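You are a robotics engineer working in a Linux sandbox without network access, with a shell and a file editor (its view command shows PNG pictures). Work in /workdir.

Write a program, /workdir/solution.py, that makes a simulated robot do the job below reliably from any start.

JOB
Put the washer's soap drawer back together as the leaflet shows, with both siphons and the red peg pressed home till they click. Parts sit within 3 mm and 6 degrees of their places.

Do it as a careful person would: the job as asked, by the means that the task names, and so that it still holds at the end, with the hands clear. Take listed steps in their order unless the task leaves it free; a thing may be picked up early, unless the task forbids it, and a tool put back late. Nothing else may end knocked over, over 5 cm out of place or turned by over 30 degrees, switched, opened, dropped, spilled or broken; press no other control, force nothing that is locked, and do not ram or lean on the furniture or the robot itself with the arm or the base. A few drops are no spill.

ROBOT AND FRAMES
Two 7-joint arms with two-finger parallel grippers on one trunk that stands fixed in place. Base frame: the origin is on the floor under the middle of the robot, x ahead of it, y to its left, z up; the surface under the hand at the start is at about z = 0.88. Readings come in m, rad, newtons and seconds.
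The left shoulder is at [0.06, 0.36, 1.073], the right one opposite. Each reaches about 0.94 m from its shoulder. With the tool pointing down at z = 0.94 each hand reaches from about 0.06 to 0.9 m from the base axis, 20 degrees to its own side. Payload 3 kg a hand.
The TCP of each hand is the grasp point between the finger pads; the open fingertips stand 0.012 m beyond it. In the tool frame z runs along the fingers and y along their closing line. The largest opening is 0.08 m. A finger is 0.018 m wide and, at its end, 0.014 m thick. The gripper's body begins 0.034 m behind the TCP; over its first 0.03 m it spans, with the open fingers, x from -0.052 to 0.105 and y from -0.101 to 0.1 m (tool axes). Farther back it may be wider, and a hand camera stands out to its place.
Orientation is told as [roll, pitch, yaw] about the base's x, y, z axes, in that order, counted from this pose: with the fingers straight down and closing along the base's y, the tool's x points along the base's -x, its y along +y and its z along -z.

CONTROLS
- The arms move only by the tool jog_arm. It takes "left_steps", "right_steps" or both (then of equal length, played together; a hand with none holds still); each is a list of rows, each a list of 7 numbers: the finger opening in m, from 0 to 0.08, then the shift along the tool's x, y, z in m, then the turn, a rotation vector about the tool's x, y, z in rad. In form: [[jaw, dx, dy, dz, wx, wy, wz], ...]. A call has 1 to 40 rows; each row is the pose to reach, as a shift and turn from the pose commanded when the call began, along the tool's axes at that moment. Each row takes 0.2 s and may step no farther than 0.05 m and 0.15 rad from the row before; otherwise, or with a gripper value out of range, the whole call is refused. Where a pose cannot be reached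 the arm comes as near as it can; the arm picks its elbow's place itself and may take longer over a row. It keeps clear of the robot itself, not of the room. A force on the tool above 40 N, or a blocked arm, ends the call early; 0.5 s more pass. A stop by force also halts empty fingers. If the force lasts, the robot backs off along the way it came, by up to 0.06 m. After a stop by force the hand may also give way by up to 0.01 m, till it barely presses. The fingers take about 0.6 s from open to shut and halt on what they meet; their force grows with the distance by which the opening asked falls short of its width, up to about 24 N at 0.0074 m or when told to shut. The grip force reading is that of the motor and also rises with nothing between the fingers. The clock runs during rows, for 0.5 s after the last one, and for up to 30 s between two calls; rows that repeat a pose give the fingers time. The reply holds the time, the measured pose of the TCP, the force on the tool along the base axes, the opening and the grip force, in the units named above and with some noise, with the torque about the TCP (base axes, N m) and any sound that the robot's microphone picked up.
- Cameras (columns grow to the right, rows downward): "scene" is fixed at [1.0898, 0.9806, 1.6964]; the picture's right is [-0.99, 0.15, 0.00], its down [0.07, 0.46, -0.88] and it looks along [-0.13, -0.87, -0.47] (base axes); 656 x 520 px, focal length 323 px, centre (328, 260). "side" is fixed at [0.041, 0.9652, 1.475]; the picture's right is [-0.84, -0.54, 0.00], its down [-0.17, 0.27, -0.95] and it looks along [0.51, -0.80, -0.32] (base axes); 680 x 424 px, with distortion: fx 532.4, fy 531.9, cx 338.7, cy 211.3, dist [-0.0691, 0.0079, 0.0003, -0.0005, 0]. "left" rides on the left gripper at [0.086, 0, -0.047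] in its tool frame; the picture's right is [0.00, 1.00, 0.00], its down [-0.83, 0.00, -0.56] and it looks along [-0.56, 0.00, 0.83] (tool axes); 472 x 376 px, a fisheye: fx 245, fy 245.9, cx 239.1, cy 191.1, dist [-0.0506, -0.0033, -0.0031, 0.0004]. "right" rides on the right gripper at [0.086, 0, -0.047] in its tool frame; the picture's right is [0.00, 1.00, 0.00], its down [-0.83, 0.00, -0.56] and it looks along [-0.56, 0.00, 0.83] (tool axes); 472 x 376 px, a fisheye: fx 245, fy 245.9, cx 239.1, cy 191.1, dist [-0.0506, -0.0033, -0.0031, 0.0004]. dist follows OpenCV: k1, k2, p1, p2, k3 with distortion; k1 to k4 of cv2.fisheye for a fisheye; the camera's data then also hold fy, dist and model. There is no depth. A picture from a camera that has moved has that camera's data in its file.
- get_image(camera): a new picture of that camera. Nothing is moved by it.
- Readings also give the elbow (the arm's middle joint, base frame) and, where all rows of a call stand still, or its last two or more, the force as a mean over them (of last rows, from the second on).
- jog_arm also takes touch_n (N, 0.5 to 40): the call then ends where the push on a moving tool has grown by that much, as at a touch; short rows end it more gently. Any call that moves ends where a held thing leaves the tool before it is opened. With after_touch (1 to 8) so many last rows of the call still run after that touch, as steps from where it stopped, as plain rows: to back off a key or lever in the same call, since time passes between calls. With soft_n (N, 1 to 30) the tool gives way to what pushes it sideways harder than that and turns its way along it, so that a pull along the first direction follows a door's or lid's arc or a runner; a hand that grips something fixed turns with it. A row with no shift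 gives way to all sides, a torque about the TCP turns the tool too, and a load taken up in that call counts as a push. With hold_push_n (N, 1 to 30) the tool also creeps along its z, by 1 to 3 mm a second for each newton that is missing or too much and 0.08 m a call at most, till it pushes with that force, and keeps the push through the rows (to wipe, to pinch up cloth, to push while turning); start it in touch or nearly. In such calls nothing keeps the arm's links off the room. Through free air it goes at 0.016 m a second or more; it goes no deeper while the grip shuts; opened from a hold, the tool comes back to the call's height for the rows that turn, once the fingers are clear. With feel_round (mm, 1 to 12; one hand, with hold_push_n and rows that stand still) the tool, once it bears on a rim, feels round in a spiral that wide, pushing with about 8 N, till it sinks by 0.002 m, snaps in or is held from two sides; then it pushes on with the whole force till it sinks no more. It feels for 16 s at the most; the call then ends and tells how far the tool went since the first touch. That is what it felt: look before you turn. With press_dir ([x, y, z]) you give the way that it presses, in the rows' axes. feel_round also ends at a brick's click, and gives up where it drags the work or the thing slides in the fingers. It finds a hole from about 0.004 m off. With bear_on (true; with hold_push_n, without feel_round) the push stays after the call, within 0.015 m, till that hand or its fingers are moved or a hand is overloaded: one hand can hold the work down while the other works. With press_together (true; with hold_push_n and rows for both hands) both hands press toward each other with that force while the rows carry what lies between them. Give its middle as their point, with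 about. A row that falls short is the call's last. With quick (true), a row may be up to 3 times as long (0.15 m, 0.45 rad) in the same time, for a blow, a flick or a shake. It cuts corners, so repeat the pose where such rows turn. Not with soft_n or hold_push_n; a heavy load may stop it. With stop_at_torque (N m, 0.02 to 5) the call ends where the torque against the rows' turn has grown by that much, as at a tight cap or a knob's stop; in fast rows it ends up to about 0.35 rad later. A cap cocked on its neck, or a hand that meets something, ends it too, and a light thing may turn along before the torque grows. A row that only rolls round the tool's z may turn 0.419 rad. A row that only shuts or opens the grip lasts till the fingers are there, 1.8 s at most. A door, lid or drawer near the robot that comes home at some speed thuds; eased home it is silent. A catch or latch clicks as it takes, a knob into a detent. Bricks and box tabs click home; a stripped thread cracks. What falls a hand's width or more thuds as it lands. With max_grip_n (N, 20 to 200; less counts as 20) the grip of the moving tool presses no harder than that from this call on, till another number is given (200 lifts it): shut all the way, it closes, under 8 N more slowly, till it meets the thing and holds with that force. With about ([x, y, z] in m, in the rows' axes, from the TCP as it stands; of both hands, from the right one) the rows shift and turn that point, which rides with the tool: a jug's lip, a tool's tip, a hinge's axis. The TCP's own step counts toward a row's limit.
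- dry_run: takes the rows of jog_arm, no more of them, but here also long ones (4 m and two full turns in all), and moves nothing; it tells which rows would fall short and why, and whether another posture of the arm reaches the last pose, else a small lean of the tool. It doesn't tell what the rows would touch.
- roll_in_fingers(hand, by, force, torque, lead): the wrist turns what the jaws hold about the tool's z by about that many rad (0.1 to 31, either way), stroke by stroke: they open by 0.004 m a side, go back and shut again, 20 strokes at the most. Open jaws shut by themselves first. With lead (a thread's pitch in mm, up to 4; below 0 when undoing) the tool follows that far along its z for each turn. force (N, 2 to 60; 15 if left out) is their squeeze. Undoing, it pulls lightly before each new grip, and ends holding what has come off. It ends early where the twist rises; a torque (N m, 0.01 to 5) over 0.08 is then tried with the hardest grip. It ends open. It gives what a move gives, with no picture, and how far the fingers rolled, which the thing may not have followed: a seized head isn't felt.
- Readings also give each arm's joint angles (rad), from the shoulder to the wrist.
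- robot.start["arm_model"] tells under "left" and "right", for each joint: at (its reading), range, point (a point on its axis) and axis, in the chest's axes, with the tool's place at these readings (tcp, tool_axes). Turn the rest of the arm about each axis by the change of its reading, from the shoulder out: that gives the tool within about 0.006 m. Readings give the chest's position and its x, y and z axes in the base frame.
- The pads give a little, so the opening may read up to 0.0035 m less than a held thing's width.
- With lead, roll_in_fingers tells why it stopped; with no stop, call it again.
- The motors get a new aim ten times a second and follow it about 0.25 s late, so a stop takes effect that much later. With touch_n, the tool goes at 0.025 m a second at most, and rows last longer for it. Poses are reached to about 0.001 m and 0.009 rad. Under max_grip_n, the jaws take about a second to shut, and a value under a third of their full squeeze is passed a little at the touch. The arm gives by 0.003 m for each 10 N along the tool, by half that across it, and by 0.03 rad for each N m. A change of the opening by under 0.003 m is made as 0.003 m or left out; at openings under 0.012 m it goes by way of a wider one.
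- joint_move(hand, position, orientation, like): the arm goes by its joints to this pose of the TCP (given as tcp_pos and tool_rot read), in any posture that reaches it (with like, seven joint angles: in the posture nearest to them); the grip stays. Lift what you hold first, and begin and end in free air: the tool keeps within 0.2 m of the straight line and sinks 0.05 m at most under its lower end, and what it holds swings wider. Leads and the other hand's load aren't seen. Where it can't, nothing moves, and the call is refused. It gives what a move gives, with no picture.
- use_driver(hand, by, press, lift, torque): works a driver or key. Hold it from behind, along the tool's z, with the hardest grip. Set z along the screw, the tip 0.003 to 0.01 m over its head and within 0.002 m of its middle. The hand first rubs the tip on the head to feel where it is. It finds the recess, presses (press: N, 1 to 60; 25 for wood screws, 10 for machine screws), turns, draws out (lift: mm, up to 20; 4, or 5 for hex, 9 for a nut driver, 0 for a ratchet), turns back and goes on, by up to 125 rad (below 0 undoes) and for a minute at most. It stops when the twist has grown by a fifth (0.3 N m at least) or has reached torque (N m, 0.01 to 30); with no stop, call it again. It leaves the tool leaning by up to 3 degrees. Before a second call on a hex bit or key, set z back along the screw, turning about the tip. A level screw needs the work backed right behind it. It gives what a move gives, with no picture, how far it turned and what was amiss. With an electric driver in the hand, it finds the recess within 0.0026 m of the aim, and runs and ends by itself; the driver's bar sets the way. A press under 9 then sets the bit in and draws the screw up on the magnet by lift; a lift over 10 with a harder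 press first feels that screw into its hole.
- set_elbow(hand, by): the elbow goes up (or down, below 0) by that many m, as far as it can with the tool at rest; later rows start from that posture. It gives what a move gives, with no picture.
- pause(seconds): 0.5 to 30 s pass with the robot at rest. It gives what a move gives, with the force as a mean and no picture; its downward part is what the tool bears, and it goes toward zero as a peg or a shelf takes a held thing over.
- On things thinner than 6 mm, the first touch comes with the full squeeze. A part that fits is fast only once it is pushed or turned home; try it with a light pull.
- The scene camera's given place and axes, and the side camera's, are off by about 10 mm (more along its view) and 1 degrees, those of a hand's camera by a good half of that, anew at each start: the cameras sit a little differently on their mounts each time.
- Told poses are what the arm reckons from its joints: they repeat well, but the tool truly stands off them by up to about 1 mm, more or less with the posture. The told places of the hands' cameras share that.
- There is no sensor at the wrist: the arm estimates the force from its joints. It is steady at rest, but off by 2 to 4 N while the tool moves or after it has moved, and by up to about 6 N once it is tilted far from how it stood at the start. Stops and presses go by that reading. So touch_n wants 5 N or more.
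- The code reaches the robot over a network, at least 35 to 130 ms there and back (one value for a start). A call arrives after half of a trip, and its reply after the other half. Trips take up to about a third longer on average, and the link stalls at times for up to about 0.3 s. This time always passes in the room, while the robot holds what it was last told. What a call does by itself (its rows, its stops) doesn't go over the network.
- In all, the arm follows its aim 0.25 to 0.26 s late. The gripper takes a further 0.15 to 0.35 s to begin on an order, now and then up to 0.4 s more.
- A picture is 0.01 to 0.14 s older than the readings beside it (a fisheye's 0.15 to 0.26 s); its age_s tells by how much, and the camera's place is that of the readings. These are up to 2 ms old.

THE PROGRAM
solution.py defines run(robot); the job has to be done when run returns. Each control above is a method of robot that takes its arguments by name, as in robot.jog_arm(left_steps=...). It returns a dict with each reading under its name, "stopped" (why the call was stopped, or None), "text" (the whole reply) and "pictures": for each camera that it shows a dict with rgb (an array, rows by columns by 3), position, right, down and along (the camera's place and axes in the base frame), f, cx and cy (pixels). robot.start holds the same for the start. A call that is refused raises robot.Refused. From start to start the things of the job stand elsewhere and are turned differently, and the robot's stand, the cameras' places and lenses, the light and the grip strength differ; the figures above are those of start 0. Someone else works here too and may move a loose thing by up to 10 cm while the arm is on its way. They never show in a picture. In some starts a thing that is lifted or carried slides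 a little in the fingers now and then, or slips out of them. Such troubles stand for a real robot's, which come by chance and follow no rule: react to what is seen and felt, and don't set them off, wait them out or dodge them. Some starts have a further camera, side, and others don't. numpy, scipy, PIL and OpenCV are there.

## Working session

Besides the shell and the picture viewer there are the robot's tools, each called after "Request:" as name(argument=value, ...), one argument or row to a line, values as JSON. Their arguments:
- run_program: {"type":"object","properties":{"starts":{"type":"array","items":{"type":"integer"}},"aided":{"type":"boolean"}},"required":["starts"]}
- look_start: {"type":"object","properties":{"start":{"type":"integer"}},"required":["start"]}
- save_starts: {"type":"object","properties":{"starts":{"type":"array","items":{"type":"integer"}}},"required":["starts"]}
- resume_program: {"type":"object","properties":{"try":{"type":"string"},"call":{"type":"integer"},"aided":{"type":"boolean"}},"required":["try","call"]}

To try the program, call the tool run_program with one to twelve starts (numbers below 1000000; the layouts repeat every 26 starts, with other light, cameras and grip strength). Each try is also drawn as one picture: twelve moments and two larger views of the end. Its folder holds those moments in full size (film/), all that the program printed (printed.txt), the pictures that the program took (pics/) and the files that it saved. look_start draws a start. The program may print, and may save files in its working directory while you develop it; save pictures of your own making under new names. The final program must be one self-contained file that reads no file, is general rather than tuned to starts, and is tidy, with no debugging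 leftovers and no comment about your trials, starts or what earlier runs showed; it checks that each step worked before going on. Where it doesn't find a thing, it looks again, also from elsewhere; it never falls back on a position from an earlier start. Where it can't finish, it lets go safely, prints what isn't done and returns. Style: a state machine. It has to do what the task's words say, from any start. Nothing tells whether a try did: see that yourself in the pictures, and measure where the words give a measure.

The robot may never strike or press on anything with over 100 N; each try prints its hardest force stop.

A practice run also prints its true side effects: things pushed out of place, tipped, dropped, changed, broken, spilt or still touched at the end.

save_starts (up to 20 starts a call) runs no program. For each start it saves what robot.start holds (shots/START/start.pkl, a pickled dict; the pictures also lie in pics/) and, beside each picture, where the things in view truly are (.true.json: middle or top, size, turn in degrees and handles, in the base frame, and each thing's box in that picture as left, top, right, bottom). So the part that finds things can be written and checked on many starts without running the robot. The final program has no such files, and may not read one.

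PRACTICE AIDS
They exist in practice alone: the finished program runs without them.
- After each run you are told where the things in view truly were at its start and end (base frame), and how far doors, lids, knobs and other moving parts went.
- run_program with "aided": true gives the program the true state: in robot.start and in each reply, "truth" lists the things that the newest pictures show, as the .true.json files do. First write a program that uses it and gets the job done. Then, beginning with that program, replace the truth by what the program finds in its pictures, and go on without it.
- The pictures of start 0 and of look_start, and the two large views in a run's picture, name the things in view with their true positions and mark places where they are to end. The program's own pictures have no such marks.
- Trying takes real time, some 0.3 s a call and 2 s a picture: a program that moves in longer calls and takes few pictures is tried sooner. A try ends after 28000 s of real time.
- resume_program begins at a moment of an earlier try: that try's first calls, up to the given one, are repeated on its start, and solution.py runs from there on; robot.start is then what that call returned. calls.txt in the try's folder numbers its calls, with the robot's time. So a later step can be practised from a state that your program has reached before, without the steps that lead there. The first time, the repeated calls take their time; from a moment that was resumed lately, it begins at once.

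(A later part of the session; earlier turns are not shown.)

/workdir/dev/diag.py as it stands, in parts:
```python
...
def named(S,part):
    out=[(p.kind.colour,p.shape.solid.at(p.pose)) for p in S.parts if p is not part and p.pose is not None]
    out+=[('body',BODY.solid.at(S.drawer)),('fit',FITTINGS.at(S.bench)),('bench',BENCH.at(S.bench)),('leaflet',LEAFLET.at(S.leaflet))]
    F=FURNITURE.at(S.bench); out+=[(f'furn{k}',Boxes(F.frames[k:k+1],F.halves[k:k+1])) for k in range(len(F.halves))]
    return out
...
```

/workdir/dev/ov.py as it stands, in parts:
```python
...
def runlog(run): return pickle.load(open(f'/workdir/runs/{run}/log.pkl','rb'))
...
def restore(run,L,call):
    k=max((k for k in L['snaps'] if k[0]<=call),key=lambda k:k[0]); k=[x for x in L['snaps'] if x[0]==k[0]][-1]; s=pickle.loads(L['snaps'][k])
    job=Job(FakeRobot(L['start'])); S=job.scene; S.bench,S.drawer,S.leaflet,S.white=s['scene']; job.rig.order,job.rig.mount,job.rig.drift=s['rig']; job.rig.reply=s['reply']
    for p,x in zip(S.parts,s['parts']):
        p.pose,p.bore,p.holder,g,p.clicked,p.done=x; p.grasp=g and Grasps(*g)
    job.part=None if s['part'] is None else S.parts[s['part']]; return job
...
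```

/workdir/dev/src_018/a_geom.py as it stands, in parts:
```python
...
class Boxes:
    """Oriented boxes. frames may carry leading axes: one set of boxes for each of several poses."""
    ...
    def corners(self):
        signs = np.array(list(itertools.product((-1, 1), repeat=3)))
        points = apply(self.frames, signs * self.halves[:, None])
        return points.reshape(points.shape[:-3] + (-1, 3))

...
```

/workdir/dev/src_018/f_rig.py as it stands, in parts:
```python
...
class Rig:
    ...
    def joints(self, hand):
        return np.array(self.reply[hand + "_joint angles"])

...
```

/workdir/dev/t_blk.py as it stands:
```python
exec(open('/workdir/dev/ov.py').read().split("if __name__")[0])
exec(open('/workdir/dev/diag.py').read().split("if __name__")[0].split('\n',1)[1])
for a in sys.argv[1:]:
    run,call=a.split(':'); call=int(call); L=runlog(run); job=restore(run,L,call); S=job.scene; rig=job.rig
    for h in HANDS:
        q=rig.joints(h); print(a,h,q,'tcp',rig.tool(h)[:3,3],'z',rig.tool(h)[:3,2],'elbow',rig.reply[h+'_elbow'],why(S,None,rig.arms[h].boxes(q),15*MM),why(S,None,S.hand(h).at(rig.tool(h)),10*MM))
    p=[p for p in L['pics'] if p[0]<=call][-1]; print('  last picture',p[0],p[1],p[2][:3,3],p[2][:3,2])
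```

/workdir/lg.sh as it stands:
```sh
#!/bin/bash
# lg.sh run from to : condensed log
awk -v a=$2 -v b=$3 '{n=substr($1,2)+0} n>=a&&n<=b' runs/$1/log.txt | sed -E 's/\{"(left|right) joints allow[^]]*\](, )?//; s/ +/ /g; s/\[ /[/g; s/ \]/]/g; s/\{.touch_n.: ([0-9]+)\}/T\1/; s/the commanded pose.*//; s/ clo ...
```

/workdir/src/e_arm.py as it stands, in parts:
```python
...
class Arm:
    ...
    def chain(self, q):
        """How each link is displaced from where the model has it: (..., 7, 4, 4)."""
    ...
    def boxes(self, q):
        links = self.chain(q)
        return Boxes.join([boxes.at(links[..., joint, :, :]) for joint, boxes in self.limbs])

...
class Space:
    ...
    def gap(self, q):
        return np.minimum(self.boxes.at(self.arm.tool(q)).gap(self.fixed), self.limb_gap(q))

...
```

```bash
cd /workdir && cat src/b_model.py; ./lg.sh 020_start60 215 350 "look"
```

```text
# ---------------------------------------------------------------------------
# The hand, the bench and the drawer (all sizes in mm)
# ---------------------------------------------------------------------------

TABLE_TOP, BOARD_TOP = 0.880, 0.889
WIDE_OPEN = 0.08
CAMERA = pose([0.086, 0, -0.047], axes_from([-0.562, 0, 0.827], EY))


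def both_sides(spans):
    return [span for x0, x1, y0, y1, z0, z1 in spans for span in ((x0, x1, y0, y1, z0, z1), (x0, x1, -y1, -y0, z0, z1))]


def both_ends(spans):
    return [span for x0, x1, *rest in spans for span in ((x0, x1, *rest), (-x1, -x0, *rest))]


PALM = Boxes.spanning([(-19, 19, -102, 102, -48, -34), (-26, 26, -104, 104, -72, -48), (-32, 32, -104, 104, -104, -72),
                       (-53, -20, -17, 17, -80, -44), (-46, 46, -46, 46, -156, -100), (-30, 30, -92, 92, -142, -100)])
LENS = Boxes.spanning([(68, 112, -15, 15, -83, -44), (25, 80, -6, 6, -96, -60)])


def fingers(opening):
    half = opening / 2 / MM
    return Boxes.spanning(both_sides([(-9, 9, half, half + 14.5, 2, 12), (-9.5, 9.5, half, half + 18, -10, 2),
                                      (-11, 11, half + 5, half + 26, -35, -10)]))


def hand_boxes(opening):
    return Boxes.join([fingers(opening), PALM, LENS])


# The drawer's frame: origin under the middle of its box, x toward the rail for the front, z up.
RIM = 46
BODY = Shape(
    boxes=[(-113, 113, -63, 63, 0, 4), (-110, 110, -1.55, 1.55, 4, 45.9), (-136.8, -113, -13, 13, 16, 30),
           (113, 117.5, -18, 18, 0, 45.9), (117.5, 121.4, -25.9, 25.9, 0, 45.9)]
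    + both_sides([(-113, 113, 59.9, 63, 4, 45.9)]) + both_ends([(109.9, 113, -59.9, 59.9, 4, 45.9)]),
    turned=[(-75, -31, [(4, 3.6), (29.1, 3.6)]), (60, -31, [(4, 3.6), (29.1, 3.6)])], step=4)

# What is fixed on the bench, in the frame of the drawer as it stands in its corner blocks.
RACKS = [(-200, -50), (-260, -50), (-200, 30), (-260, 30)]
BOARD = (-300, 300, -110, 160, -30, 0)
FITTINGS = Boxes.spanning(
    [(x + a, x + b, y - 20, y + 20, 0, 14) for x, y in RACKS for a, b in ((-10.8, -2.7), (2.7, 10.8))]
    + [(230.5, 238.8, 30, 130, 0, 14), (255.2, 263.5, 30, 130, 0, 14)]
    + both_ends(both_sides([(113.5, 120, 43, 61, 0, 10), (88, 112, 63.5, 70, 0, 10)])))
FURNITURE = Boxes.join([
    Boxes.around(580, -60, -10, 35, 170, 6), Boxes.around(580, -60, 35, 240, 150, 6),
    Boxes.spanning([(398, 440, -100, -20, -10, 240), (298, 400, -75, -45, 204, 238), (-680, -388, -123, 175, -10, 18),
                    (-600, -427, -200, 250, -10, 15), (-585, -455, -200, 250, -10, 285), (-545, -495, 250, 340, 100, 260),
                    (250, 350, 165, 325, -10, 40), (380, 500, 215, 335, -10, 35)])])
TABLE = Boxes.spanning([(-690, 700, -345, 330, -100, -9)])
BENCH = Boxes.join([TABLE, Boxes.spanning([BOARD, (-900, 900, -700, 700, -100, -9.5)])])
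WORKPLACE = Boxes.spanning([(-470, 450, -355, 250, -9, 75)])

# The leaflet's frame: origin under its middle, x along its foot, y toward its back.
LEAFLET_GUESS = pose([0.01, 0.28, TABLE_TOP - BOARD_TOP])
LEAFLET_FACE = pose([0, -0.0725, 0.002], turn(-20 * DEG * EX))
LEAFLET_SHEET = Shape(boxes=[(-210, 210, 0, 1, 0, 303)], step=8)
LEAFLET = Boxes.join([Boxes.spanning([(-212, 212, -1, 12, -2, 305)]).at(LEAFLET_FACE),
                      Boxes.spanning([(-212, 212, 2, 75, 0, 200), (-212, 212, -35, 2, 0, 100)])])


# ---------------------------------------------------------------------------
# The loose parts: shapes, ways to hold them, and their places in the drawer
# ---------------------------------------------------------------------------

UNSURE = 5.0


class Grasps:
    """Tool poses in a part's frame, each with the width between the pads and a cost (from UNSURE on: no firm hold)."""

    def __init__(self, tools, widths, costs):
        self.tools, self.widths, self.costs = tools, widths, costs

    def __getitem__(self, index):
        return Grasps(self.tools[index], self.widths[index], self.costs[index])

    def openings(self, spare):
        return np.clip(np.asarray(self.widths) + 2 * spare, 12.5 * MM, WIDE_OPEN)

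    def hands(self, spare):
        """The hand's boxes in the tool's frame, the fingers standing `spare` off the part."""
        boxes = hand_boxes(0)
        frames = np.tile(boxes.frames, np.shape(self.widths) + (1, 1, 1))
        count = len(fingers(0).halves)
        frames[..., :count, 1, 3] += np.sign(frames[..., :count, 1, 3]) * self.openings(spare)[..., None] / 2
        return Boxes(frames, boxes.halves)

    def fitting(self, shape):
        """Those with which the open hand gets round the part without touching it."""
        grasps = self
        for back in (0, 10 * MM, 20 * MM, 35 * MM):
            grasps = grasps[grasps.hands(2.5 * MM).at(backed(grasps.tools, back)).gap(shape.solid, 0.005) > 0.6 * MM]
        return grasps


def pinches(closing, width, patch, anchors, cost=0.0, step=15):
    """Grasps that close along one axis of a part on a patch (x0 .. z1), from all round that axis.

    The fingertips reach past each anchor point. Grasps that cover little of the patch cost more.
    """
    low, high = np.array(patch, float).reshape(3, 2).T
    points = np.random.default_rng(0).uniform(low, high, (600, 3)) * MM
    area = np.prod(np.sort(high - low)[1:])
    y = np.eye(3)[closing]
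    rows = []
    for angle, way, anchor, past in itertools.product(range(0, 360, step), (1, -1), anchors, (3, 6, 10)):
        z = turn(y * angle * DEG) @ np.eye(3)[closing - 1]
        tool = pose((np.array(anchor) + z * (past - 12)) * MM, axes_from(z, way * np.cross(y, z)))
        local = apply(inverse(tool), points) / MM
        covered = local[(np.abs(local[:, 0]) < 8.5) & (np.abs(local[:, 2] - 1) < 10.5)]
        if len(covered) / len(points) * area > 30:
            reach = size(covered[:, [0, 2]].std(0))
            rows.append((tool, width * MM, cost + 0.25 * max(0, 6 - reach) + 0.15 * (past < 8) + 0.3 * (past < 5)))
    return rows


def skewed(middle, length, radius):
    """Grasps aslant a lying cylinder. They hold it in no certain way, but do to fetch it out of a corner."""
    rows = []
    for angle, tilt, way, past in itertools.product((15, 30, 45, 60, 75, 105, 120, 135, 150, 165), range(-30, 31, 15), (1, -1), (3, 6)):
        y = turn(EX * angle * DEG) @ EZ
        z = turn(y * tilt * DEG) @ EX
        width = length * abs(y[2]) + 2 * radius * abs(y[1])
        rows.append((pose((middle * EZ + z * (past - 12)) * MM, axes_from(z, way * np.cross(y, z))), width * MM, UNSURE + 0.5 * (past < 5)))
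    return rows


class Kind:
    """A kind of part. It looks the same after `turns` even turns about its z; racks are where it can stand."""

    def __init__(self, colour, shape, turns, rows, racks=(), shiny=(), bored=False):
        self.colour, self.shape, self.spins, self.round, self.bored = colour, shape, spins(turns), turns > 2, bored
        self.racks, self.shiny = [pose((x * MM, y * MM, 0)) for x, y in racks], Boxes.spanning(shiny)
        grasps = Grasps(*map(np.array, zip(*rows)))
        grasps.costs += 12 * size(grasps.tools[:, :3, 3] - shape.middle)
        grasps = grasps.fitting(shape)
        keys = np.round((self.spins[:, None] @ grasps.tools)[..., :3, :].reshape(turns, -1, 12), 4) + 0.0
        firsts = {min(map(bytes, keys[:, k])): k for k in reversed(range(keys.shape[1]))}
        self.grasps = grasps[sorted(firsts.values())]


def siphon(colour):
    return Kind(colour, Shape(turned=[(0, 0, [(0, 9.3), (37.2, 9.3), (39, 7.6)])]), 24,
                pinches(1, 19, (-2, 2, 0, 0, 0, 37), [(0, 0, z) for z in (7, 13, 19, 26, 33)])
                + pinches(2, 39, (-7, 7, -7, 7, 19.5, 19.5), [(0, 0, 19.5)], 1.0, step=360)
                + pinches(2, 39, (-8, 8, -8, 8, 19.5, 19.5), [(-8, 0, 19.5), (8, 0, 19.5)], UNSURE, step=360)
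                + skewed(19.5, 39, 9.5), bored=True)


def plate(colour):
    return Kind(colour, Shape(boxes=[(-1.9, 1.9, -28.45, 28.45, 0, 42), (-1.9, 1.9, -13.6, 13.6, 42, 59.7)]), 2,
                pinches(0, 4, (0, 0, -13, 13, 40, 60), [(0, 0, 53)])
                + pinches(0, 4, (0, 0, -13, 13, 15, 60), [(0, 0, 45), (0, 0, 37)])
                + pinches(0, 4, (0, 0, -28, 28, 0, 42), [(0, 20, 32), (0, 20, 10), (0, 0, 8)], 0.5, step=30)
                + pinches(1, 57, (-2, 2, 0, 0, 0, 42), [(0, 0, 12), (0, 0, 30), (5, 0, 12), (5, 0, 30)], 0.8)
                + pinches(2, 60, (-2, 2, -13, 13, 30, 30), [(0, 0, 30), (5, 0, 30)], 1.2), racks=RACKS)


BEAKER = Kind("teal", Shape(turned=[(0, 0, [(0, 16.8), (28, 18.9), (55, 20.9), (55, 17.8), (30, 16)])]), 24,
              [row for z in (12, 28, 49) for row in pinches(1, 34.8 + z * 0.145, (-3, 3, 0, 0, 0, 55), [(0, 0, z)])])
COVER = Kind("pink", Shape(boxes=[(-30, 30, -31.4, 31.4, 8, 11), (-15.5, 15.5, -2.6, 2.6, 11, 26)]
                           + both_sides([(-26.5, 26.5, 25.6, 28.6, 0, 8)])), 2,
             pinches(1, 6, (-15, 15, 0, 0, 11, 26), [(0, 0, 23), (9, 0, 23)])
             + pinches(0, 60, (0, 0, -31, 31, 8, 11), [(0, 0, 9.5), (0, 18, 9.5)], 1.0)
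             + pinches(1, 63, (-30, 30, 0, 0, 8, 11), [(0, 0, 9.5), (18, 0, 9.5)], 1.0)
             + pinches(2, 3, (16, 30, -24, 24, 9.5, 9.5), [(25, 0, 9.5)], 0.8, step=30))
PEG = Kind("red", Shape(turned=[(0, 0, [(0, 2.3), (2.5, 3.5), (12, 3.5), (12, 8.9), (31.7, 8.9), (35, 7.3)])]), 24,
           pinches(1, 18, (-2, 2, 0, 0, 12, 32), [(0, 0, 18), (0, 0, 23), (0, 0, 28)])
           + pinches(1, 7, (-2, 2, 0, 0, 0, 12), [(0, 0, 0.5), (0, 0, 2), (0, 0, 4.5)], 0.3) + skewed(21, 35, 9))
FRONT = Kind("black", Shape(boxes=[(0, 7, -72, 72, 0, 64), (7, 19, -44, 44, 43, 53.5), (-8, 0, -33, 33, 46, 52)]
                            + both_sides([(-8, 0, 27, 33, 0, 46), (-8, -5, 18.8, 27, 0, 46)]), step=3.5), 1,
             pinches(0, 7, (3.5, 3.5, -72, 72, 53, 64), [(3.5, y, 61) for y in (-25, 0, 25)])
             + pinches(0, 7, (3.5, 3.5, -72, 72, 0, 64), [(3.5, y, z) for y in (-60, 60) for z in (12, 32, 54)], 1.0, step=30)
             + pinches(2, 64, (0, 7, -72, 72, 32, 32), [(3.5, y, 32) for y in (-20, 0, 20)], 0.3)
             + pinches(2, 64, (0, 7, -72, 72, 32, 32), [(3.5, y, 32) for y in (-55, -38, 38, 55)], 0.8)
             + pinches(1, 66, (-8, 0, 0, 0, 0, 52), [(-7, 0, 18), (-7, 0, 36)], 0.3)
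             + pinches(2, 10.5, (7, 19, -44, 44, 48.2, 48.2), [(16, y, 48.2) for y in (-32, 0, 32)], 0.5),
             racks=[(247.5, 80)], shiny=[(7, 19, -44, 44, 43, 53.5)])


class Part:
    """A part of the job: its seat in the drawer, and what is known of it.

    Above the seat (all in mm), it meets its guide at `entry`, is sure to be in it below `inside`,
    and is let go at `release`. Seen farther to the side than `slack`, it is not in its guide.
    """

    def __init__(self, name, kind, seat, entry, inside, slack, release=0, clicks=False):
        self.name, self.kind, self.shape, self.slack, self.clicks = name, kind, kind.shape, slack * MM, clicks
        self.seat, self.entry, self.inside, self.release = pose(np.array(seat) * MM), entry * MM, inside * MM, release * MM
        self.hover = max((RIM + 7) * MM - self.seat[2, 3], self.entry + 7 * MM)
        self.pose, self.bore = None, 0.0
        self.holder, self.grasp, self.known_hold = None, None, None
        self.clicked, self.done = False, False
        self.presses, self.misfits, self.setbacks = 0, 0, 0

    def relabel(self, by):
        """Notes the same hold anew, for the part's frame turned into one in which it looks alike."""
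        self.grasp.tools, self.known_hold = by @ self.grasp.tools, by @ self.known_hold


def leaflet_steps():
    divider = plate("grey")
    return [Part("softener siphon", siphon("purple"), (-75, -31, 4.5), 25, 14, 3, 9, clicks=True),
            Part("bleach siphon", siphon("yellow"), (60, -31, 4.5), 25, 14, 3, 9, clicks=True),
            Part("first divider", divider, (0, -31, 4), 42, 13, 4),
            Part("second divider", divider, (40, 31, 4), 42, 13, 4),
            Part("fluff sieve", plate("green"), (-80, 31, 4), 42, 13, 4),
            Part("liquid gate", plate("blue"), (-20, 31, 4), 42, 13, 4),
            Part("measuring beaker", BEAKER, (78, 31, 4), 7, 1.8, 3),
            Part("softener cover", COVER, (-78, -31, 38), 8, 4.5, 2.4),
            Part("release peg", PEG, (-125, 0, 18.5), 11.5, 9, 3, 5.5, clicks=True),
            Part("drawer front", FRONT, (122, 0, 0), 46, 14, 5)]
[215] jog r 1 [0 0 0 1] F [-7.5 -5.3 28] w0.0 g14 z56.0 
[216] jog r 1 [0 0 0 1] F [-8 -5.8 29.6] w0.0 g14 z56.0 
[217] jog r 10 [0 0.4 -0.1 -54.9] F [0.6 2.5 -0.5] w0.0 g14 z92.9 
[218] jog r 4 [0 -0.1 0.2 -18] F [0.7 3.3 -0.5] w0.0 g14 z111.0 
[218] STATE verify softener siphon
[218] STATE choose softener siphon
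[218] STATE inspect bleach siphon
[221] jog l 1 [80 0 0 0] {'max_grip_n': 26} F [1.1 0.4 1.8] w79.9 g0 z410.9 
[229] search bleach siphon merit 1.69 bore 9 err [2.4 1.3 0.8] tilt 92/90 t0
[229] STATE pick bleach siphon
[229] pick_plans 46 l c6.2 lean42 w46 at[9.3 5.3 18.2] t7
[230] jog l 1 [61.6 0 0 0] {'max_grip_n': 26} F [0.2 0 2.7] w62.1 g0 z81.1 
[234] confirm True [-0.7 2.7 1.3] [-1.5 3.4 0.6] bore 9 err [-0.5 -0.7 1.2] tilt 88/90
[235] jog l 3 [61.6 -2.5 0.1 9.8] T8 F [0.1 -0.5 0.6] w62.1 g0 z25.9 {'the left forearm leant on something, up to 10 N': ''}
[236] jog l 1 [61.6 -1.3 -2 2.2] T8 F [0.4 -0.8 -0.2] w62.1 g0 z27.0 {'the left forearm leant on something, up to 22 N': ''}
[237] jog l 1 [61.6 -2.3 -2.6 2.7] T8 F [-0.9 -0.5 0.4] w62.1 g0 z27.2 {'the left forearm leant on something, up to 33 N': '', 'hardest press of base, trunk or arm so far
[237] SETBACK the left hand did not get through: out of reach
[237] STATE recover bleach siphon
[238] jog l 15 [61.6 41.8 2.8 -43] T15 F [1 1 0.9] w62.1 g0 z77.3 {'the left forearm leant on something, up to 33 N': '', 'hardest press of base, trunk or arm so far': '3
[239] jog l 4 [61.6 5.3 7.4 -8.2] T15 F [2 0.4 0.7] w62.1 g0 z86.8 {'hardest press of base, trunk or arm so far': '33 N'}
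[239] STATE choose bleach siphon
[239] STATE inspect bleach siphon
[240] jog l 1 [80 0 0 0] {'max_grip_n': 26} F [1.9 0.3 0.8] w79.9 g0 z86.8 {'hardest press of base, trunk or arm so far': '33 N'}
[241] pause None {'hardest press of base, trunk or arm so far': '33 N'}
[242] joint_move None {'hardest press of base, trunk or arm so far': '33 N'}
[243] joint_move None {'hardest press of base, trunk or arm so far': '33 N'}
[244] pause None {'hardest press of base, trunk or arm so far': '33 N'}
[246] joint_move None {'hardest press of base, trunk or arm so far': '33 N'}
[247] pause None {'hardest press of base, trunk or arm so far': '33 N'}
[248] search bleach siphon merit 1.69 bore 11 err [0.5 -0.5 1.7] tilt 94/90 t0
[248] STATE pick bleach siphon
[248] pick_plans 58 l c6.7 lean41 w46 at[9.5 7.2 17.4] t8
[249] jog l 1 [61.6 0 0 0] {'max_grip_n': 26} F [0.8 -0.4 1.8] w62.1 g0 z85.1 {'hardest press of base, trunk or arm so far': '33 N'}
[250] pause None {'hardest press of base, trunk or arm so far': '33 N'}
[251] joint_move None {'hardest press of base, trunk or arm so far': '33 N'}
[252] joint_move None {'hardest press of base, trunk or arm so far': '33 N'}
[253] pause None {'hardest press of base, trunk or arm so far': '33 N'}
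[254] confirm True [-0.8 0.4 -0.1] [-1 3 2.1] bore 11 err [-0.3 -0.6 1.9] tilt 91/90
[255] jog l 3 [61.6 -1.8 -0.9 11.4] T8 F [0.7 -0.3 2] w62.1 g0 z24.7 {'hardest press of base, trunk or arm so far': '33 N'}
[256] pause None {'the left forearm leant on something, up to 5 N': '', 'hardest press of base, trunk or arm so far': '33 N'}
[257] confirm True [-0.2 0.4 -0] [-0.3 0.7 -0.6] bore 11 err [-0.8 -0.7 1.9] tilt 91/90
[258] jog l 2 [61.6 -0.5 -0.1 1.7] T8 F [0.4 0 2.2] w62.1 g0 z24.6 {'the left forearm leant on something, up to 14 N': '', 'hardest press of base, trunk or arm so far': '
[259] jog l 2 [61.6 -0.8 -1.3 1.5] T8 F [0.6 -1.2 2] w62.1 g0 z23.4 {'the left forearm leant on something, up to 19 N': '', 'hardest press of base, trunk or arm so far': 
[260] jog l 8 [61.6 -0.8 0.3 15.9] T8 F [-0.7 0.6 1.7] w62.1 g0 z24.2 stopped in row 4 (left hand): the arm was blocked (forearm on something outside); 
[260] SETBACK the fingers met something on the way in
[260] STATE recover bleach siphon
[261] jog l 15 [61.6 41.5 2.6 -43.2] T15 F [0.2 -1.3 0.2] w62.1 g0 z83.1 {'the left forearm leant on something, up to 6 N': '', 'hardest press of base, trunk or arm so fa
[261] STATE choose bleach siphon
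[261] STATE inspect bleach siphon
[262] jog l 1 [80 0 0 0] {'max_grip_n': 26} F [0.2 -1.3 0.1] w79.9 g0 z83.2 {'hardest press of base, trunk or arm so far': '33 N'}
[263] pause None {'hardest press of base, trunk or arm so far': '33 N'}
[264] joint_move None {'hardest press of base, trunk or arm so far': '33 N'}
[265] pause None {'hardest press of base, trunk or arm so far': '33 N'}
[267] joint_move None {'hardest press of base, trunk or arm so far': '33 N'}
[268] joint_move None {'hardest press of base, trunk or arm so far': '33 N'}
[269] pause None {'hardest press of base, trunk or arm so far': '33 N'}
[270] search bleach siphon merit 1.56 bore 7 err [0.3 -0.4 1.1] tilt 90/90 t0
[271] joint_move None {'hardest press of base, trunk or arm so far': '33 N'}
[272] joint_move None {'hardest press of base, trunk or arm so far': '33 N'}
[273] pause None {'hardest press of base, trunk or arm so far': '33 N'}
[275] joint_move None {'hardest press of base, trunk or arm so far': '33 N'}
[276] joint_move None {'hardest press of base, trunk or arm so far': '33 N'}
[277] pause None {'hardest press of base, trunk or arm so far': '33 N'}
[278] search bleach siphon merit 1.59 bore 22 err [1.3 0.1 0.5] tilt 91/90 t1
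[278] STATE pick bleach siphon
[278] pick_plans 62 l c7.5 lean42 w46 at[11.8 6.9 17.8] t8
[279] jog l 1 [61.6 0 0 0] {'max_grip_n': 26} F [0.5 0.8 1.1] w61.9 g0 z100.9 {'hardest press of base, trunk or arm so far': '33 N'}
[280] pause None {'hardest press of base, trunk or arm so far': '33 N'}
[281] joint_move None {'hardest press of base, trunk or arm so far': '33 N'}
[282] pause None {'hardest press of base, trunk or arm so far': '33 N'}
[283] confirm True [0.2 1.8 0.3] [-0.8 1.9 0.1] bore 22 err [-0.6 -0.7 1.4] tilt 89/90
[284] jog l 3 [61.6 -1 -0.3 10.1] T8 F [-0.2 0.1 1.8] w61.9 g0 z26.8 {'hardest press of base, trunk or arm so far': '33 N'}
[285] pause None {'hardest press of base, trunk or arm so far': '33 N'}
[286] confirm True [0.4 -0.1 0.1] [-0.2 -0.6 0] bore 22 err [-0.6 -0.8 1.6] tilt 90/90
[287] jog l 2 [61.6 0 0.2 2] T8 F [0.5 -0.6 1.5] w61.9 g0 z25.3 {'hardest press of base, trunk or arm so far': '33 N'}
[288] jog l 9 [61.6 0 0.3 16.1] T8 F [-1 -0.6 0.4] w61.9 g0 z22.6 {'the left forearm leant on something, up to 38 N': '', 'hardest press of base, trunk or arm so far': '3
[289] jog l 5 [61.6 -7 -0.1 6] T8 F [-0.7 -1.1 0.7] w61.9 g0 z23.7 stopped in row 2 (left hand): the arm was blocked (forearm on something outside); 
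[289] SETBACK the fingers met something on the way in
[289] STATE recover bleach siphon
[290] jog l 15 [61.6 0 0 -60] T15 F [0.6 -0.4 -1.1] w61.9 g0 z65.0 {'the left forearm leant on something, up to 9 N': '', 'hardest press of base, trunk or arm so far': '4
[291] jog l 1 [61.6 1.3 0.5 -1.8] T15 F [1.7 -1.1 -0.1] w61.9 g0 z68.0 {'hardest press of base, trunk or arm so far': '45 N'}
[291] STATE choose bleach siphon
[291] STATE inspect bleach siphon
[292] jog l 1 [80 0 0 0] {'max_grip_n': 26} F [1.6 -1.1 -0.1] w79.9 g0 z68.0 {'hardest press of base, trunk or arm so far': '45 N'}
[293] pause None {'hardest press of base, trunk or arm so far': '45 N'}
[294] joint_move None {'hardest press of base, trunk or arm so far': '45 N'}
[295] joint_move None {'hardest press of base, trunk or arm so far': '45 N'}
[296] pause None {'hardest press of base, trunk or arm so far': '45 N'}
[298] joint_move None {'hardest press of base, trunk or arm so far': '45 N'}
[299] pause None {'hardest press of base, trunk or arm so far': '45 N'}
[300] search bleach siphon merit 1.82 bore 6 err [1.2 0 0.8] tilt 92/90 t0
[301] joint_move None {'hardest press of base, trunk or arm so far': '45 N'}
[302] joint_move None {'hardest press of base, trunk or arm so far': '45 N'}
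[303] pause None {'hardest press of base, trunk or arm so far': '45 N'}
[305] joint_move None {'hardest press of base, trunk or arm so far': '45 N'}
[306] joint_move None {'hardest press of base, trunk or arm so far': '45 N'}
[307] pause None {'hardest press of base, trunk or arm so far': '45 N'}
[308] search bleach siphon merit 1.54 bore 13 err [1.3 -0.7 2.5] tilt 98/90 t1
[308] STATE pick bleach siphon
[308] pick_plans 37 l c8.1 lean44 w46 at[10.4 7.9 17.4] t7
[309] jog l 1 [61.6 0 0 0] {'max_grip_n': 26} F [0.2 0.6 1.3] w61.9 g0 z68.0 {'hardest press of base, trunk or arm so far': '45 N'}
[310] pause None {'hardest press of base, trunk or arm so far': '45 N'}
[311] joint_move None {'hardest press of base, trunk or arm so far': '45 N'}
[312] pause None {'hardest press of base, trunk or arm so far': '45 N'}
[313] confirm True [-2 0.1 -0.4] [-1.6 3.1 -0.2] bore 13 err [0.6 -0.3 1.6] tilt 95/90
[314] jog l 3 [61.6 -1.7 -1.8 12.1] T8 F [0.7 -0.8 2.9] w61.9 g0 z24.6 {'hardest press of base, trunk or arm so far': '45 N'}
[315] pause None {'hardest press of base, trunk or arm so far': '45 N'}
[316] confirm True [-1.3 1.3 0.2] [0 3.3 0.4] bore 13 err [-0.7 -0.8 1.5] tilt 91/90
[317] jog l 4 [61.6 -1.1 -1.6 0.8] T8 F [-0.8 -0.1 0.9] w61.9 g0 z29.2 {'the left forearm leant on something, up to 21 N': '', 'hardest press of base, trunk or arm so far
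[318] jog l 4 [61.6 -3.3 -4 4.8] T8 F [0.3 0 2.2] w61.9 g0 z27.4 stopped in row 4 (left hand): the arm was blocked (forearm on something outside); 
[318] SETBACK the left hand did not get through: stopped in row 4 (left hand): the arm was blocked (forearm on something outside); 
[318] STATE recover bleach siphon
[319] jog l 15 [61.6 42.7 3.5 -42] T15 F [-0.1 -1.2 0.2] w61.9 g0 z86.8 {'the left forearm leant on something, up to 11 N': '', 'hardest press of base, trunk or arm so fa
[319] STATE choose bleach siphon
[319] STATE inspect bleach siphon
[320] jog l 1 [80 0 0 0] {'max_grip_n': 26} F [-0.1 -1.2 0.2] w79.9 g0 z86.9 {'hardest press of base, trunk or arm so far': '45 N'}
[321] pause None {'hardest press of base, trunk or arm so far': '45 N'}
[322] joint_move None {'hardest press of base, trunk or arm so far': '45 N'}
[323] pause None {'hardest press of base, trunk or arm so far': '45 N'}
[325] joint_move None {'hardest press of base, trunk or arm so far': '45 N'}
[326] pause None {'hardest press of base, trunk or arm so far': '45 N'}
[327] search bleach siphon merit 1.84 bore 9 err [0.5 -3.5 0.5] tilt 89/90 t1
[327] STATE pick bleach siphon
[327] pick_plans 58 r c7.8 lean39 w46 at[9.3 10.3 18.7] t8
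[328] joint_move None {'hardest press of base, trunk or arm so far': '45 N'}
[329] joint_move None {'hardest press of base, trunk or arm so far': '45 N'}
[330] jog r 1 [61.6 0 0 0] {'max_grip_n': 26} F [-0.1 1.4 -0.7] w61.9 g0 z410.9 {'hardest press of base, trunk or arm so far': '45 N'}
[331] pause None {'hardest press of base, trunk or arm so far': '45 N'}
[332] joint_move None {'hardest press of base, trunk or arm so far': '45 N'}
[333] joint_move None {'hardest press of base, trunk or arm so far': '45 N'}
[334] joint_move None {'hardest press of base, trunk or arm so far': '45 N'}
[335] pause None {'hardest press of base, trunk or arm so far': '45 N'}
[336] confirm True [0 0 0.1] [-0.1 0.3 1.4] bore 9 err [0.4 -3.5 0.6] tilt 89/90
[337] jog r 3 [61.6 -0.6 0.1 12.1] T8 F [0.7 -0.7 -2.1] w61.9 g0 z23.9 {'hardest press of base, trunk or arm so far': '45 N'}
[338] pause None {'hardest press of base, trunk or arm so far': '45 N'}
[339] confirm True [1.6 0 -4.9] [0 -2.5 -0.7] bore 9 err [-0.7 1.3 1.3] tilt 92/90
[340] jog r 3 [61.6 -0.1 -4.4 1.5] T8 F [0.8 -0.1 -2.1] w61.9 g0 z22.5 {'hardest press of base, trunk or arm so far': '45 N'}
[341] jog r 8 [61.6 0.3 0.1 15.6] T8 F [-0.6 -0.2 -1.7] w61.9 g0 z10.5 {'hardest press of base, trunk or arm so far': '45 N'}
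[342] jog r 1 [0 0 0 0] {'max_grip_n': 26} F [-0.6 -0.2 -1.7] w39.8 g26 z10.5 {'hardest press of base, trunk or arm so far': '45 N'}
[343] pause None {'hardest press of base, trunk or arm so far': '45 N'}
[344] jog r 6 [0 10 -1.5 -12.4] T20 F [1.1 0.1 -2.5] w39.8 g25 z27.0 {'hardest press of base, trunk or arm so far': '45 N'}
[345] jog r 1 [0 2.5 -0.4 -3.1] F [1.3 -1.3 -3.1] w39.8 g25 z30.3 {'hardest press of base, trunk or arm so far': '45 N'}
[345] STATE hold bleach siphon
[345] STATE put_down bleach siphon
[345] put_down_plans 10 r c0.2 lean9 t8
[346] joint_move None {'hardest press of base, trunk or arm so far': '45 N'}
[347] joint_move None {'hardest press of base, trunk or arm so far': '45 N'}
[347] go 10 r c0.2 lean9 t4
[348] jog r 9 [0 5.5 -2.1 39.6] T8 F [0.2 2.3 -0.6] w39.8 g24 z36.3 {'hardest press of base, trunk or arm so far': '45 N'}
[349] jog r 19 [0 3.1 -1.3 21.7] T8 F [-0.6 0.6 0.7] w39.6 g25 z15.1 TOUCH@19; 
[350] jog r 1 [59.6 0 0 0] {'max_grip_n': 26} F [-0.6 0.6 0.7] w59.6 g0 z15.2 {'hardest press of base, trunk or arm so far': '45 N'}
```

```bash
cd /workdir && python dev/t_blk.py 020_start60:237 020_start60:260 020_start60:289 020_start60:318 2>&1 | cut -c1-420; cat dev/diag.py | head -40; grep -nE "STATE" runs/020_start73/log.txt | awk -F'[][]' '($2>=80&&$2<=210)||($2>=580&&$2<=600)||($2>=1060&&$2<=1080)' | cut -c1-80
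```

```text
020_start60:237 left [ 0.39  0.88 -0.03  1.37 -0.89  0.22 -1.99] tcp [0.83 0.03 0.92] z [ 0.69 -0.07 -0.72] elbow [0.3338, 0.25, 1.212] [] [('red', [7], 7.1)]
020_start60:237 right [-0.15 -0.6  -0.06  2.05 -0.03  1.69 -0.2 ] tcp [ 0.4  -0.44  1.3 ] z [ 0.  0. -1.] elbow [-0.05, -0.3479, 1.38] [] []
  last picture 234 left [0.85 0.03 1.  ] [ 0.15 -0.   -0.99]
020_start60:260 left [ 0.41  0.89 -0.05  1.36 -0.85  0.24 -2.  ] tcp [0.83 0.03 0.91] z [ 0.69 -0.06 -0.72] elbow [0.3341, 0.2451, 1.208] [] [('red', [7], 7.3)]
020_start60:260 right [-0.15 -0.6  -0.06  2.05 -0.03  1.69 -0.2 ] tcp [ 0.4  -0.44  1.3 ] z [ 0.  0. -1.] elbow [-0.05, -0.3479, 1.38] [] []
  last picture 257 left [0.85 0.03 1.  ] [ 0.17 -0.04 -0.98]
020_start60:289 left [ 0.38  0.92 -0.01  1.3  -0.83  0.27 -2.1 ] tcp [0.84 0.03 0.91] z [ 0.69 -0.05 -0.72] elbow [0.34, 0.2491, 1.1989] [] [('yellow', [1], 9.3), ('leaflet', [1], 8.4)]
020_start60:289 right [-0.15 -0.6  -0.06  2.05 -0.03  1.69 -0.2 ] tcp [ 0.4  -0.44  1.3 ] z [ 0.  0. -1.] elbow [-0.05, -0.3479, 1.38] [] []
  last picture 286 left [0.86 0.03 1.  ] [ 0.15 -0.03 -0.99]
020_start60:318 left [ 0.4   0.87 -0.04  1.37 -0.98  0.24 -1.85] tcp [0.83 0.03 0.92] z [ 0.71 -0.04 -0.7 ] elbow [0.333, 0.2489, 1.2131] [] [('red', [7], 4.4)]
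020_start60:318 right [-0.15 -0.6  -0.06  2.05 -0.03  1.69 -0.2 ] tcp [ 0.4  -0.44  1.3 ] z [ 0.  0. -1.] elbow [-0.05, -0.3479, 1.38] [] []
  last picture 316 left [0.85 0.03 1.  ] [ 0.18 -0.01 -0.98]
exec(open('data.py').read())
def named(S,part):
    out=[(p.kind.colour,p.shape.solid.at(p.pose)) for p in S.parts if p is not part and p.pose is not None]
    out+=[('body',BODY.solid.at(S.drawer)),('fit',FITTINGS.at(S.bench)),('bench',BENCH.at(S.bench)),('leaflet',LEAFLET.at(S.leaflet))]
    F=FURNITURE.at(S.bench); out+=[(f'furn{k}',Boxes(F.frames[k:k+1],F.halves[k:k+1])) for k in range(len(F.halves))]
    return out
def why(S,part,boxes,need):
    return [(n,[int(k) for k in range(len(boxes.halves)) if Boxes(boxes.frames[...,k:k+1,:,:],boxes.halves[k:k+1]).gap(B).min()<need],round(float(boxes.gap(B).min())*1e3,1)) for n,B in named(S,part) if boxes.gap(B).min()<need]
def diag_pick(n,idx):
    rig,S,PL=offline(n)
    for p in S.parts[:idx]: p.pose=S.goal(p)
    part=S.parts[idx]; G,index=PL.spun(part.kind,part.kind.grasps); T=part.pose@G.tools; keep=lean(T)<1.02; G=G[keep]; T=T[keep]
    lines=np.stack([backed(T,b) for b in (30*MM,16*MM,7*MM,0)]+[raised(T,u) for u in (7*MM,13*MM,20*MM)],1)
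    g=least_gap(G.hands(2.5*MM),lines,S.things(part),-1); firm=G.costs<UNSURE
    print(n,part.name,'grasps',len(g),'free firm',((g>.7*MM)&firm).sum(),'free loose',((g>.7*MM)&~firm).sum())
    o=np.argsort(-g+~firm)[:3]
    for k in o:
        print('  gap %.1f lean %.0f w%.0f'%(g[k]*1e3,math.acos(1-lean(T[k]))/DEG,G.widths[k]*1e3),why(S,part,G[k].hands(2.5*MM).at(lines[k]),.7*MM))
    ok=np.nonzero(g>.7*MM)[0]
    for h in HANDS:
        if not len(ok): break
        arm=rig.arms[h]; q,v=arm.postures_for(lines[ok,0],4); i=np.nonzero(v)[0]
        if not v.any(): print('  ',h,'no IK'); continue
        path,th=arm.follow(lines[ok][i][:,[0,1,3,5,6]],q[v])
        if not th.any(): print('  ',h,'no follow'); continue
        lg=Space(arm,None,S.things(part)).limb_gap(path[th]).min(1); b=lg.argmax()
        print('  ',h,'ik',v.any(1).sum(),'follow',th.sum(),'limbgap %.1f'%(lg.max()*1e3),why(S,part,arm.boxes(path[th][b]),7*MM))
if __name__=='__main__':
    for a in sys.argv[1:]: diag_pick(*map(int,a.split(':')))
30:[91] STATE choose  clock 175 cpu 54 wall 231
31:[91] STATE inspect softener siphon clock 175 cpu 54 wall 231
36:[101] STATE pick softener siphon clock 212 cpu 59 wall 274
50:[119] STATE hold softener siphon clock 269 cpu 107 wall 432
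51:[119] STATE put_down softener siphon clock 269 cpu 107 wall 432
57:[125] STATE choose softener siphon clock 288 cpu 112 wall 453
58:[125] STATE inspect softener siphon clock 288 cpu 112 wall 453
63:[134] STATE pick softener siphon clock 305 cpu 115 wall 468
76:[148] STATE hold softener siphon clock 329 cpu 120 wall 493
81:[150] STATE hand_over softener siphon clock 330 cpu 120 wall 495
96:[171] STATE hold softener siphon clock 365 cpu 125 wall 541
104:[185] STATE insert softener siphon clock 389 cpu 129 wall 572
117:[200] STATE release softener siphon clock 408 cpu 131 wall 595
121:[205] STATE press softener siphon clock 417 cpu 131 wall 602
425:[585] STATE hold second divider clock 1098 cpu 280 wall 1554
426:[585] STATE put_down second divider clock 1098 cpu 280 wall 1554
433:[595] STATE choose second divider clock 1133 cpu 295 wall 1623
434:[595] STATE inspect second divider clock 1133 cpu 295 wall 1623
807:[1065] STATE pick release peg clock 2007 cpu 466 wall 2827
822:[1080] STATE hold release peg clock 2035 cpu 471 wall 2861
```

View /workdir/runs/020_start60/film.png

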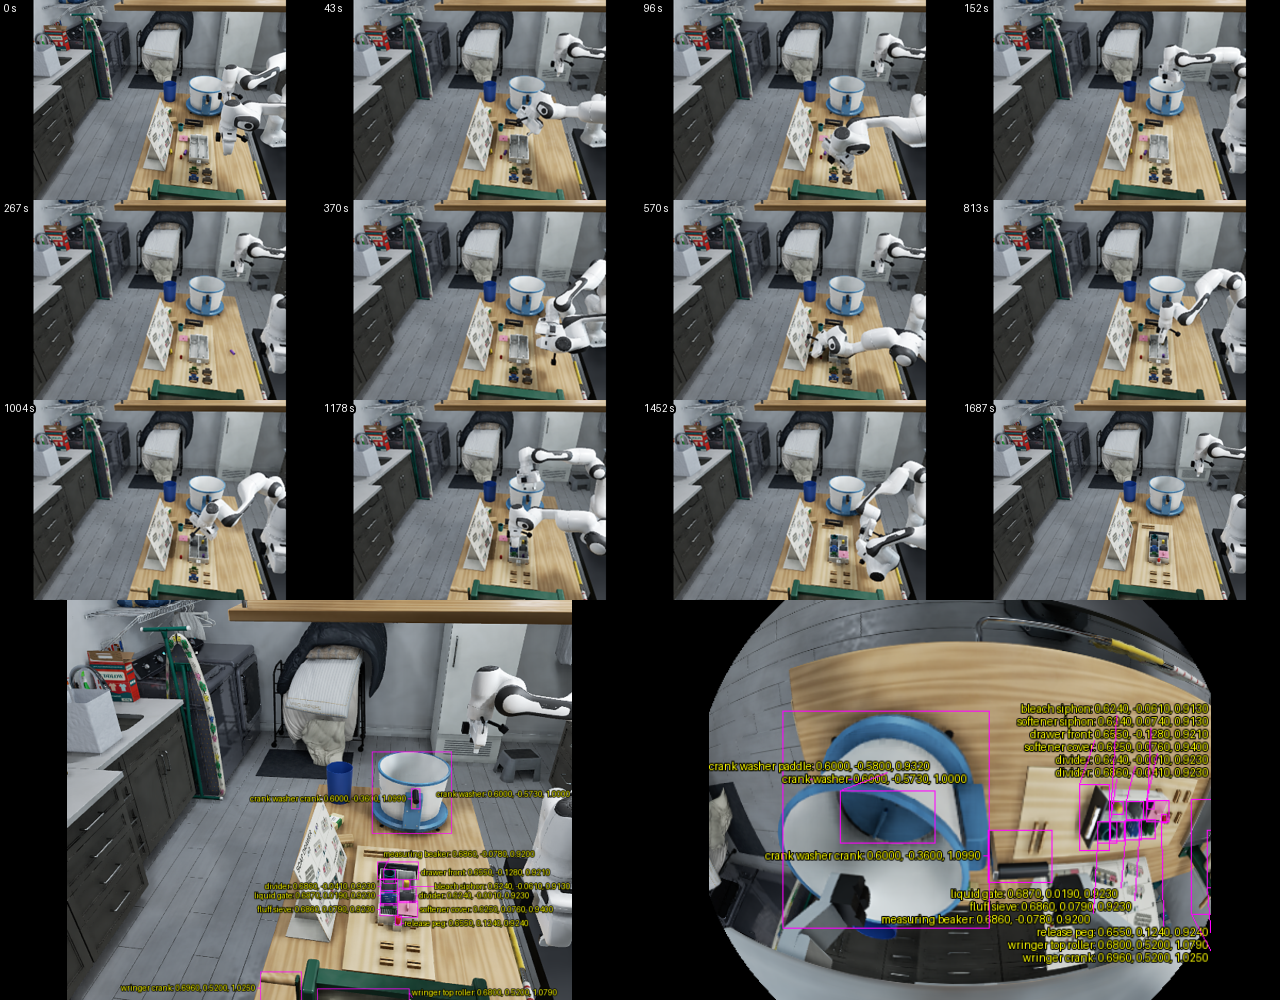

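```bash
cd /workdir && cat > dev/t_blk2.py <<'E'
exec(open('/workdir/dev/ov.py').read().split("if __name__")[0])
exec(open('/workdir/dev/diag.py').read().split("if __name__")[0].split('\n',1)[1])
np.set_printoptions(precision=3,suppress=True,linewidth=200)
for a in sys.argv[1:]:
    run,call,h=a.split(':'); call=int(call); L=runlog(run); job=restore(run,L,call); S=job.scene; rig=job.rig
    q=rig.joints(h); B=rig.arms[h].boxes(q); arm=rig.arms[h]
    links=arm.chain(q); pts=(links[:,:3,:3]@arm.points[...,None])[...,0]+links[:,:3,3]
    print(a,q); print(pts[[1,3,4,6]])
    for k in range(len(B.halves)):
        b=Boxes(B.frames[k:k+1],B.halves[k:k+1]); c=b.corners().reshape(-1,3)
        print(k,'min',c.min(0),'max',c.max(0),[(n,round(float(b.gap(X,0.08).min())*1e3)) for n,X in named(S,None) if b.gap(X,0.08).min()<0.06])
E
python dev/t_blk2.py 020_start60:237:left 020_start60:289:left; ls runs/020_start60/film runs/020_start60 | head -40; sed -n 1,12p runs/020_start60/calls.txt | cut -c1-200; grep -n "^23[4-8]\b" runs/020_start60/calls.txt | cut -c1-400
```

```text
020_start60:237:left [ 0.389  0.876 -0.028  1.374 -0.887  0.223 -1.99 ]
[[0.06  0.36  1.073]
 [0.335 0.25  1.212]
 [0.663 0.126 1.035]
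 [0.758 0.038 0.987]]
0 min [-0.005  0.178  1.021] max [0.376 0.44  1.35 ] []
1 min [0.217 0.075 1.086] max [0.549 0.387 1.36 ] []
2 min [0.425 0.09  1.06 ] max [0.613 0.276 1.272] []
3 min [0.537 0.105 1.038] max [0.746 0.262 1.252] []
4 min [0.625 0.069 0.983] max [0.795 0.24  1.176] [('green', 48)]
5 min [0.576 0.054 0.946] max [0.743 0.195 1.117] [('purple', 44), ('grey', 54), ('green', 43), ('body', 21), ('bench', 57)]
6 min [ 0.58 -0.02  0.98] max [0.766 0.113 1.171] [('purple', 58), ('body', 45)]
020_start60:289:left [ 0.38   0.92  -0.007  1.3   -0.831  0.272 -2.105]
[[0.06  0.36  1.073]
 [0.34  0.249 1.199]
 [0.672 0.119 1.032]
 [0.771 0.035 0.986]]
0 min [-0.003  0.176  1.021] max [0.384 0.44  1.338] []
1 min [0.222 0.074 1.076] max [0.554 0.385 1.346] []
2 min [0.43  0.084 1.052] max [0.62  0.276 1.265] []
3 min [0.542 0.101 1.032] max [0.754 0.265 1.244] []
4 min [0.632 0.064 0.978] max [0.803 0.239 1.171] [('green', 55), ('body', 58)]
5 min [0.584 0.045 0.943] max [0.754 0.188 1.115] [('purple', 46), ('green', 47), ('body', 15), ('bench', 54)]
6 min [ 0.593 -0.026  0.979] max [0.782 0.108 1.171] [('body', 52)]
runs/020_start60:
calls.txt
film
film.png
log.pkl
log.txt
pics
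printed.txt
solution.py

runs/020_start60/film:
00_0s.png
01_43s.png
02_96s.png
03_152s.png
04_267s.png
05_370s.png
06_570s.png
07_813s.png
08_1004s.png
09_1178s.png
10_1452s.png
11_1687s.png
1 3.0 s jog_arm
2 4.3 s jog_arm
3 5.9 s joint_move
4 6.8 s joint_move
5 7.8 s pause
6 7.9 s get_image
7 9.5 s joint_move
8 11.8 s joint_move
9 12.9 s pause
10 12.9 s get_image
11 23.8 s joint_move
12 27.9 s joint_move
234:234 473.3 s get_image
235:235 474.6 s jog_arm
236:236 475.4 s jog_arm
237:237 476.1 s jog_arm
238:238 479.7 s jog_arm
```

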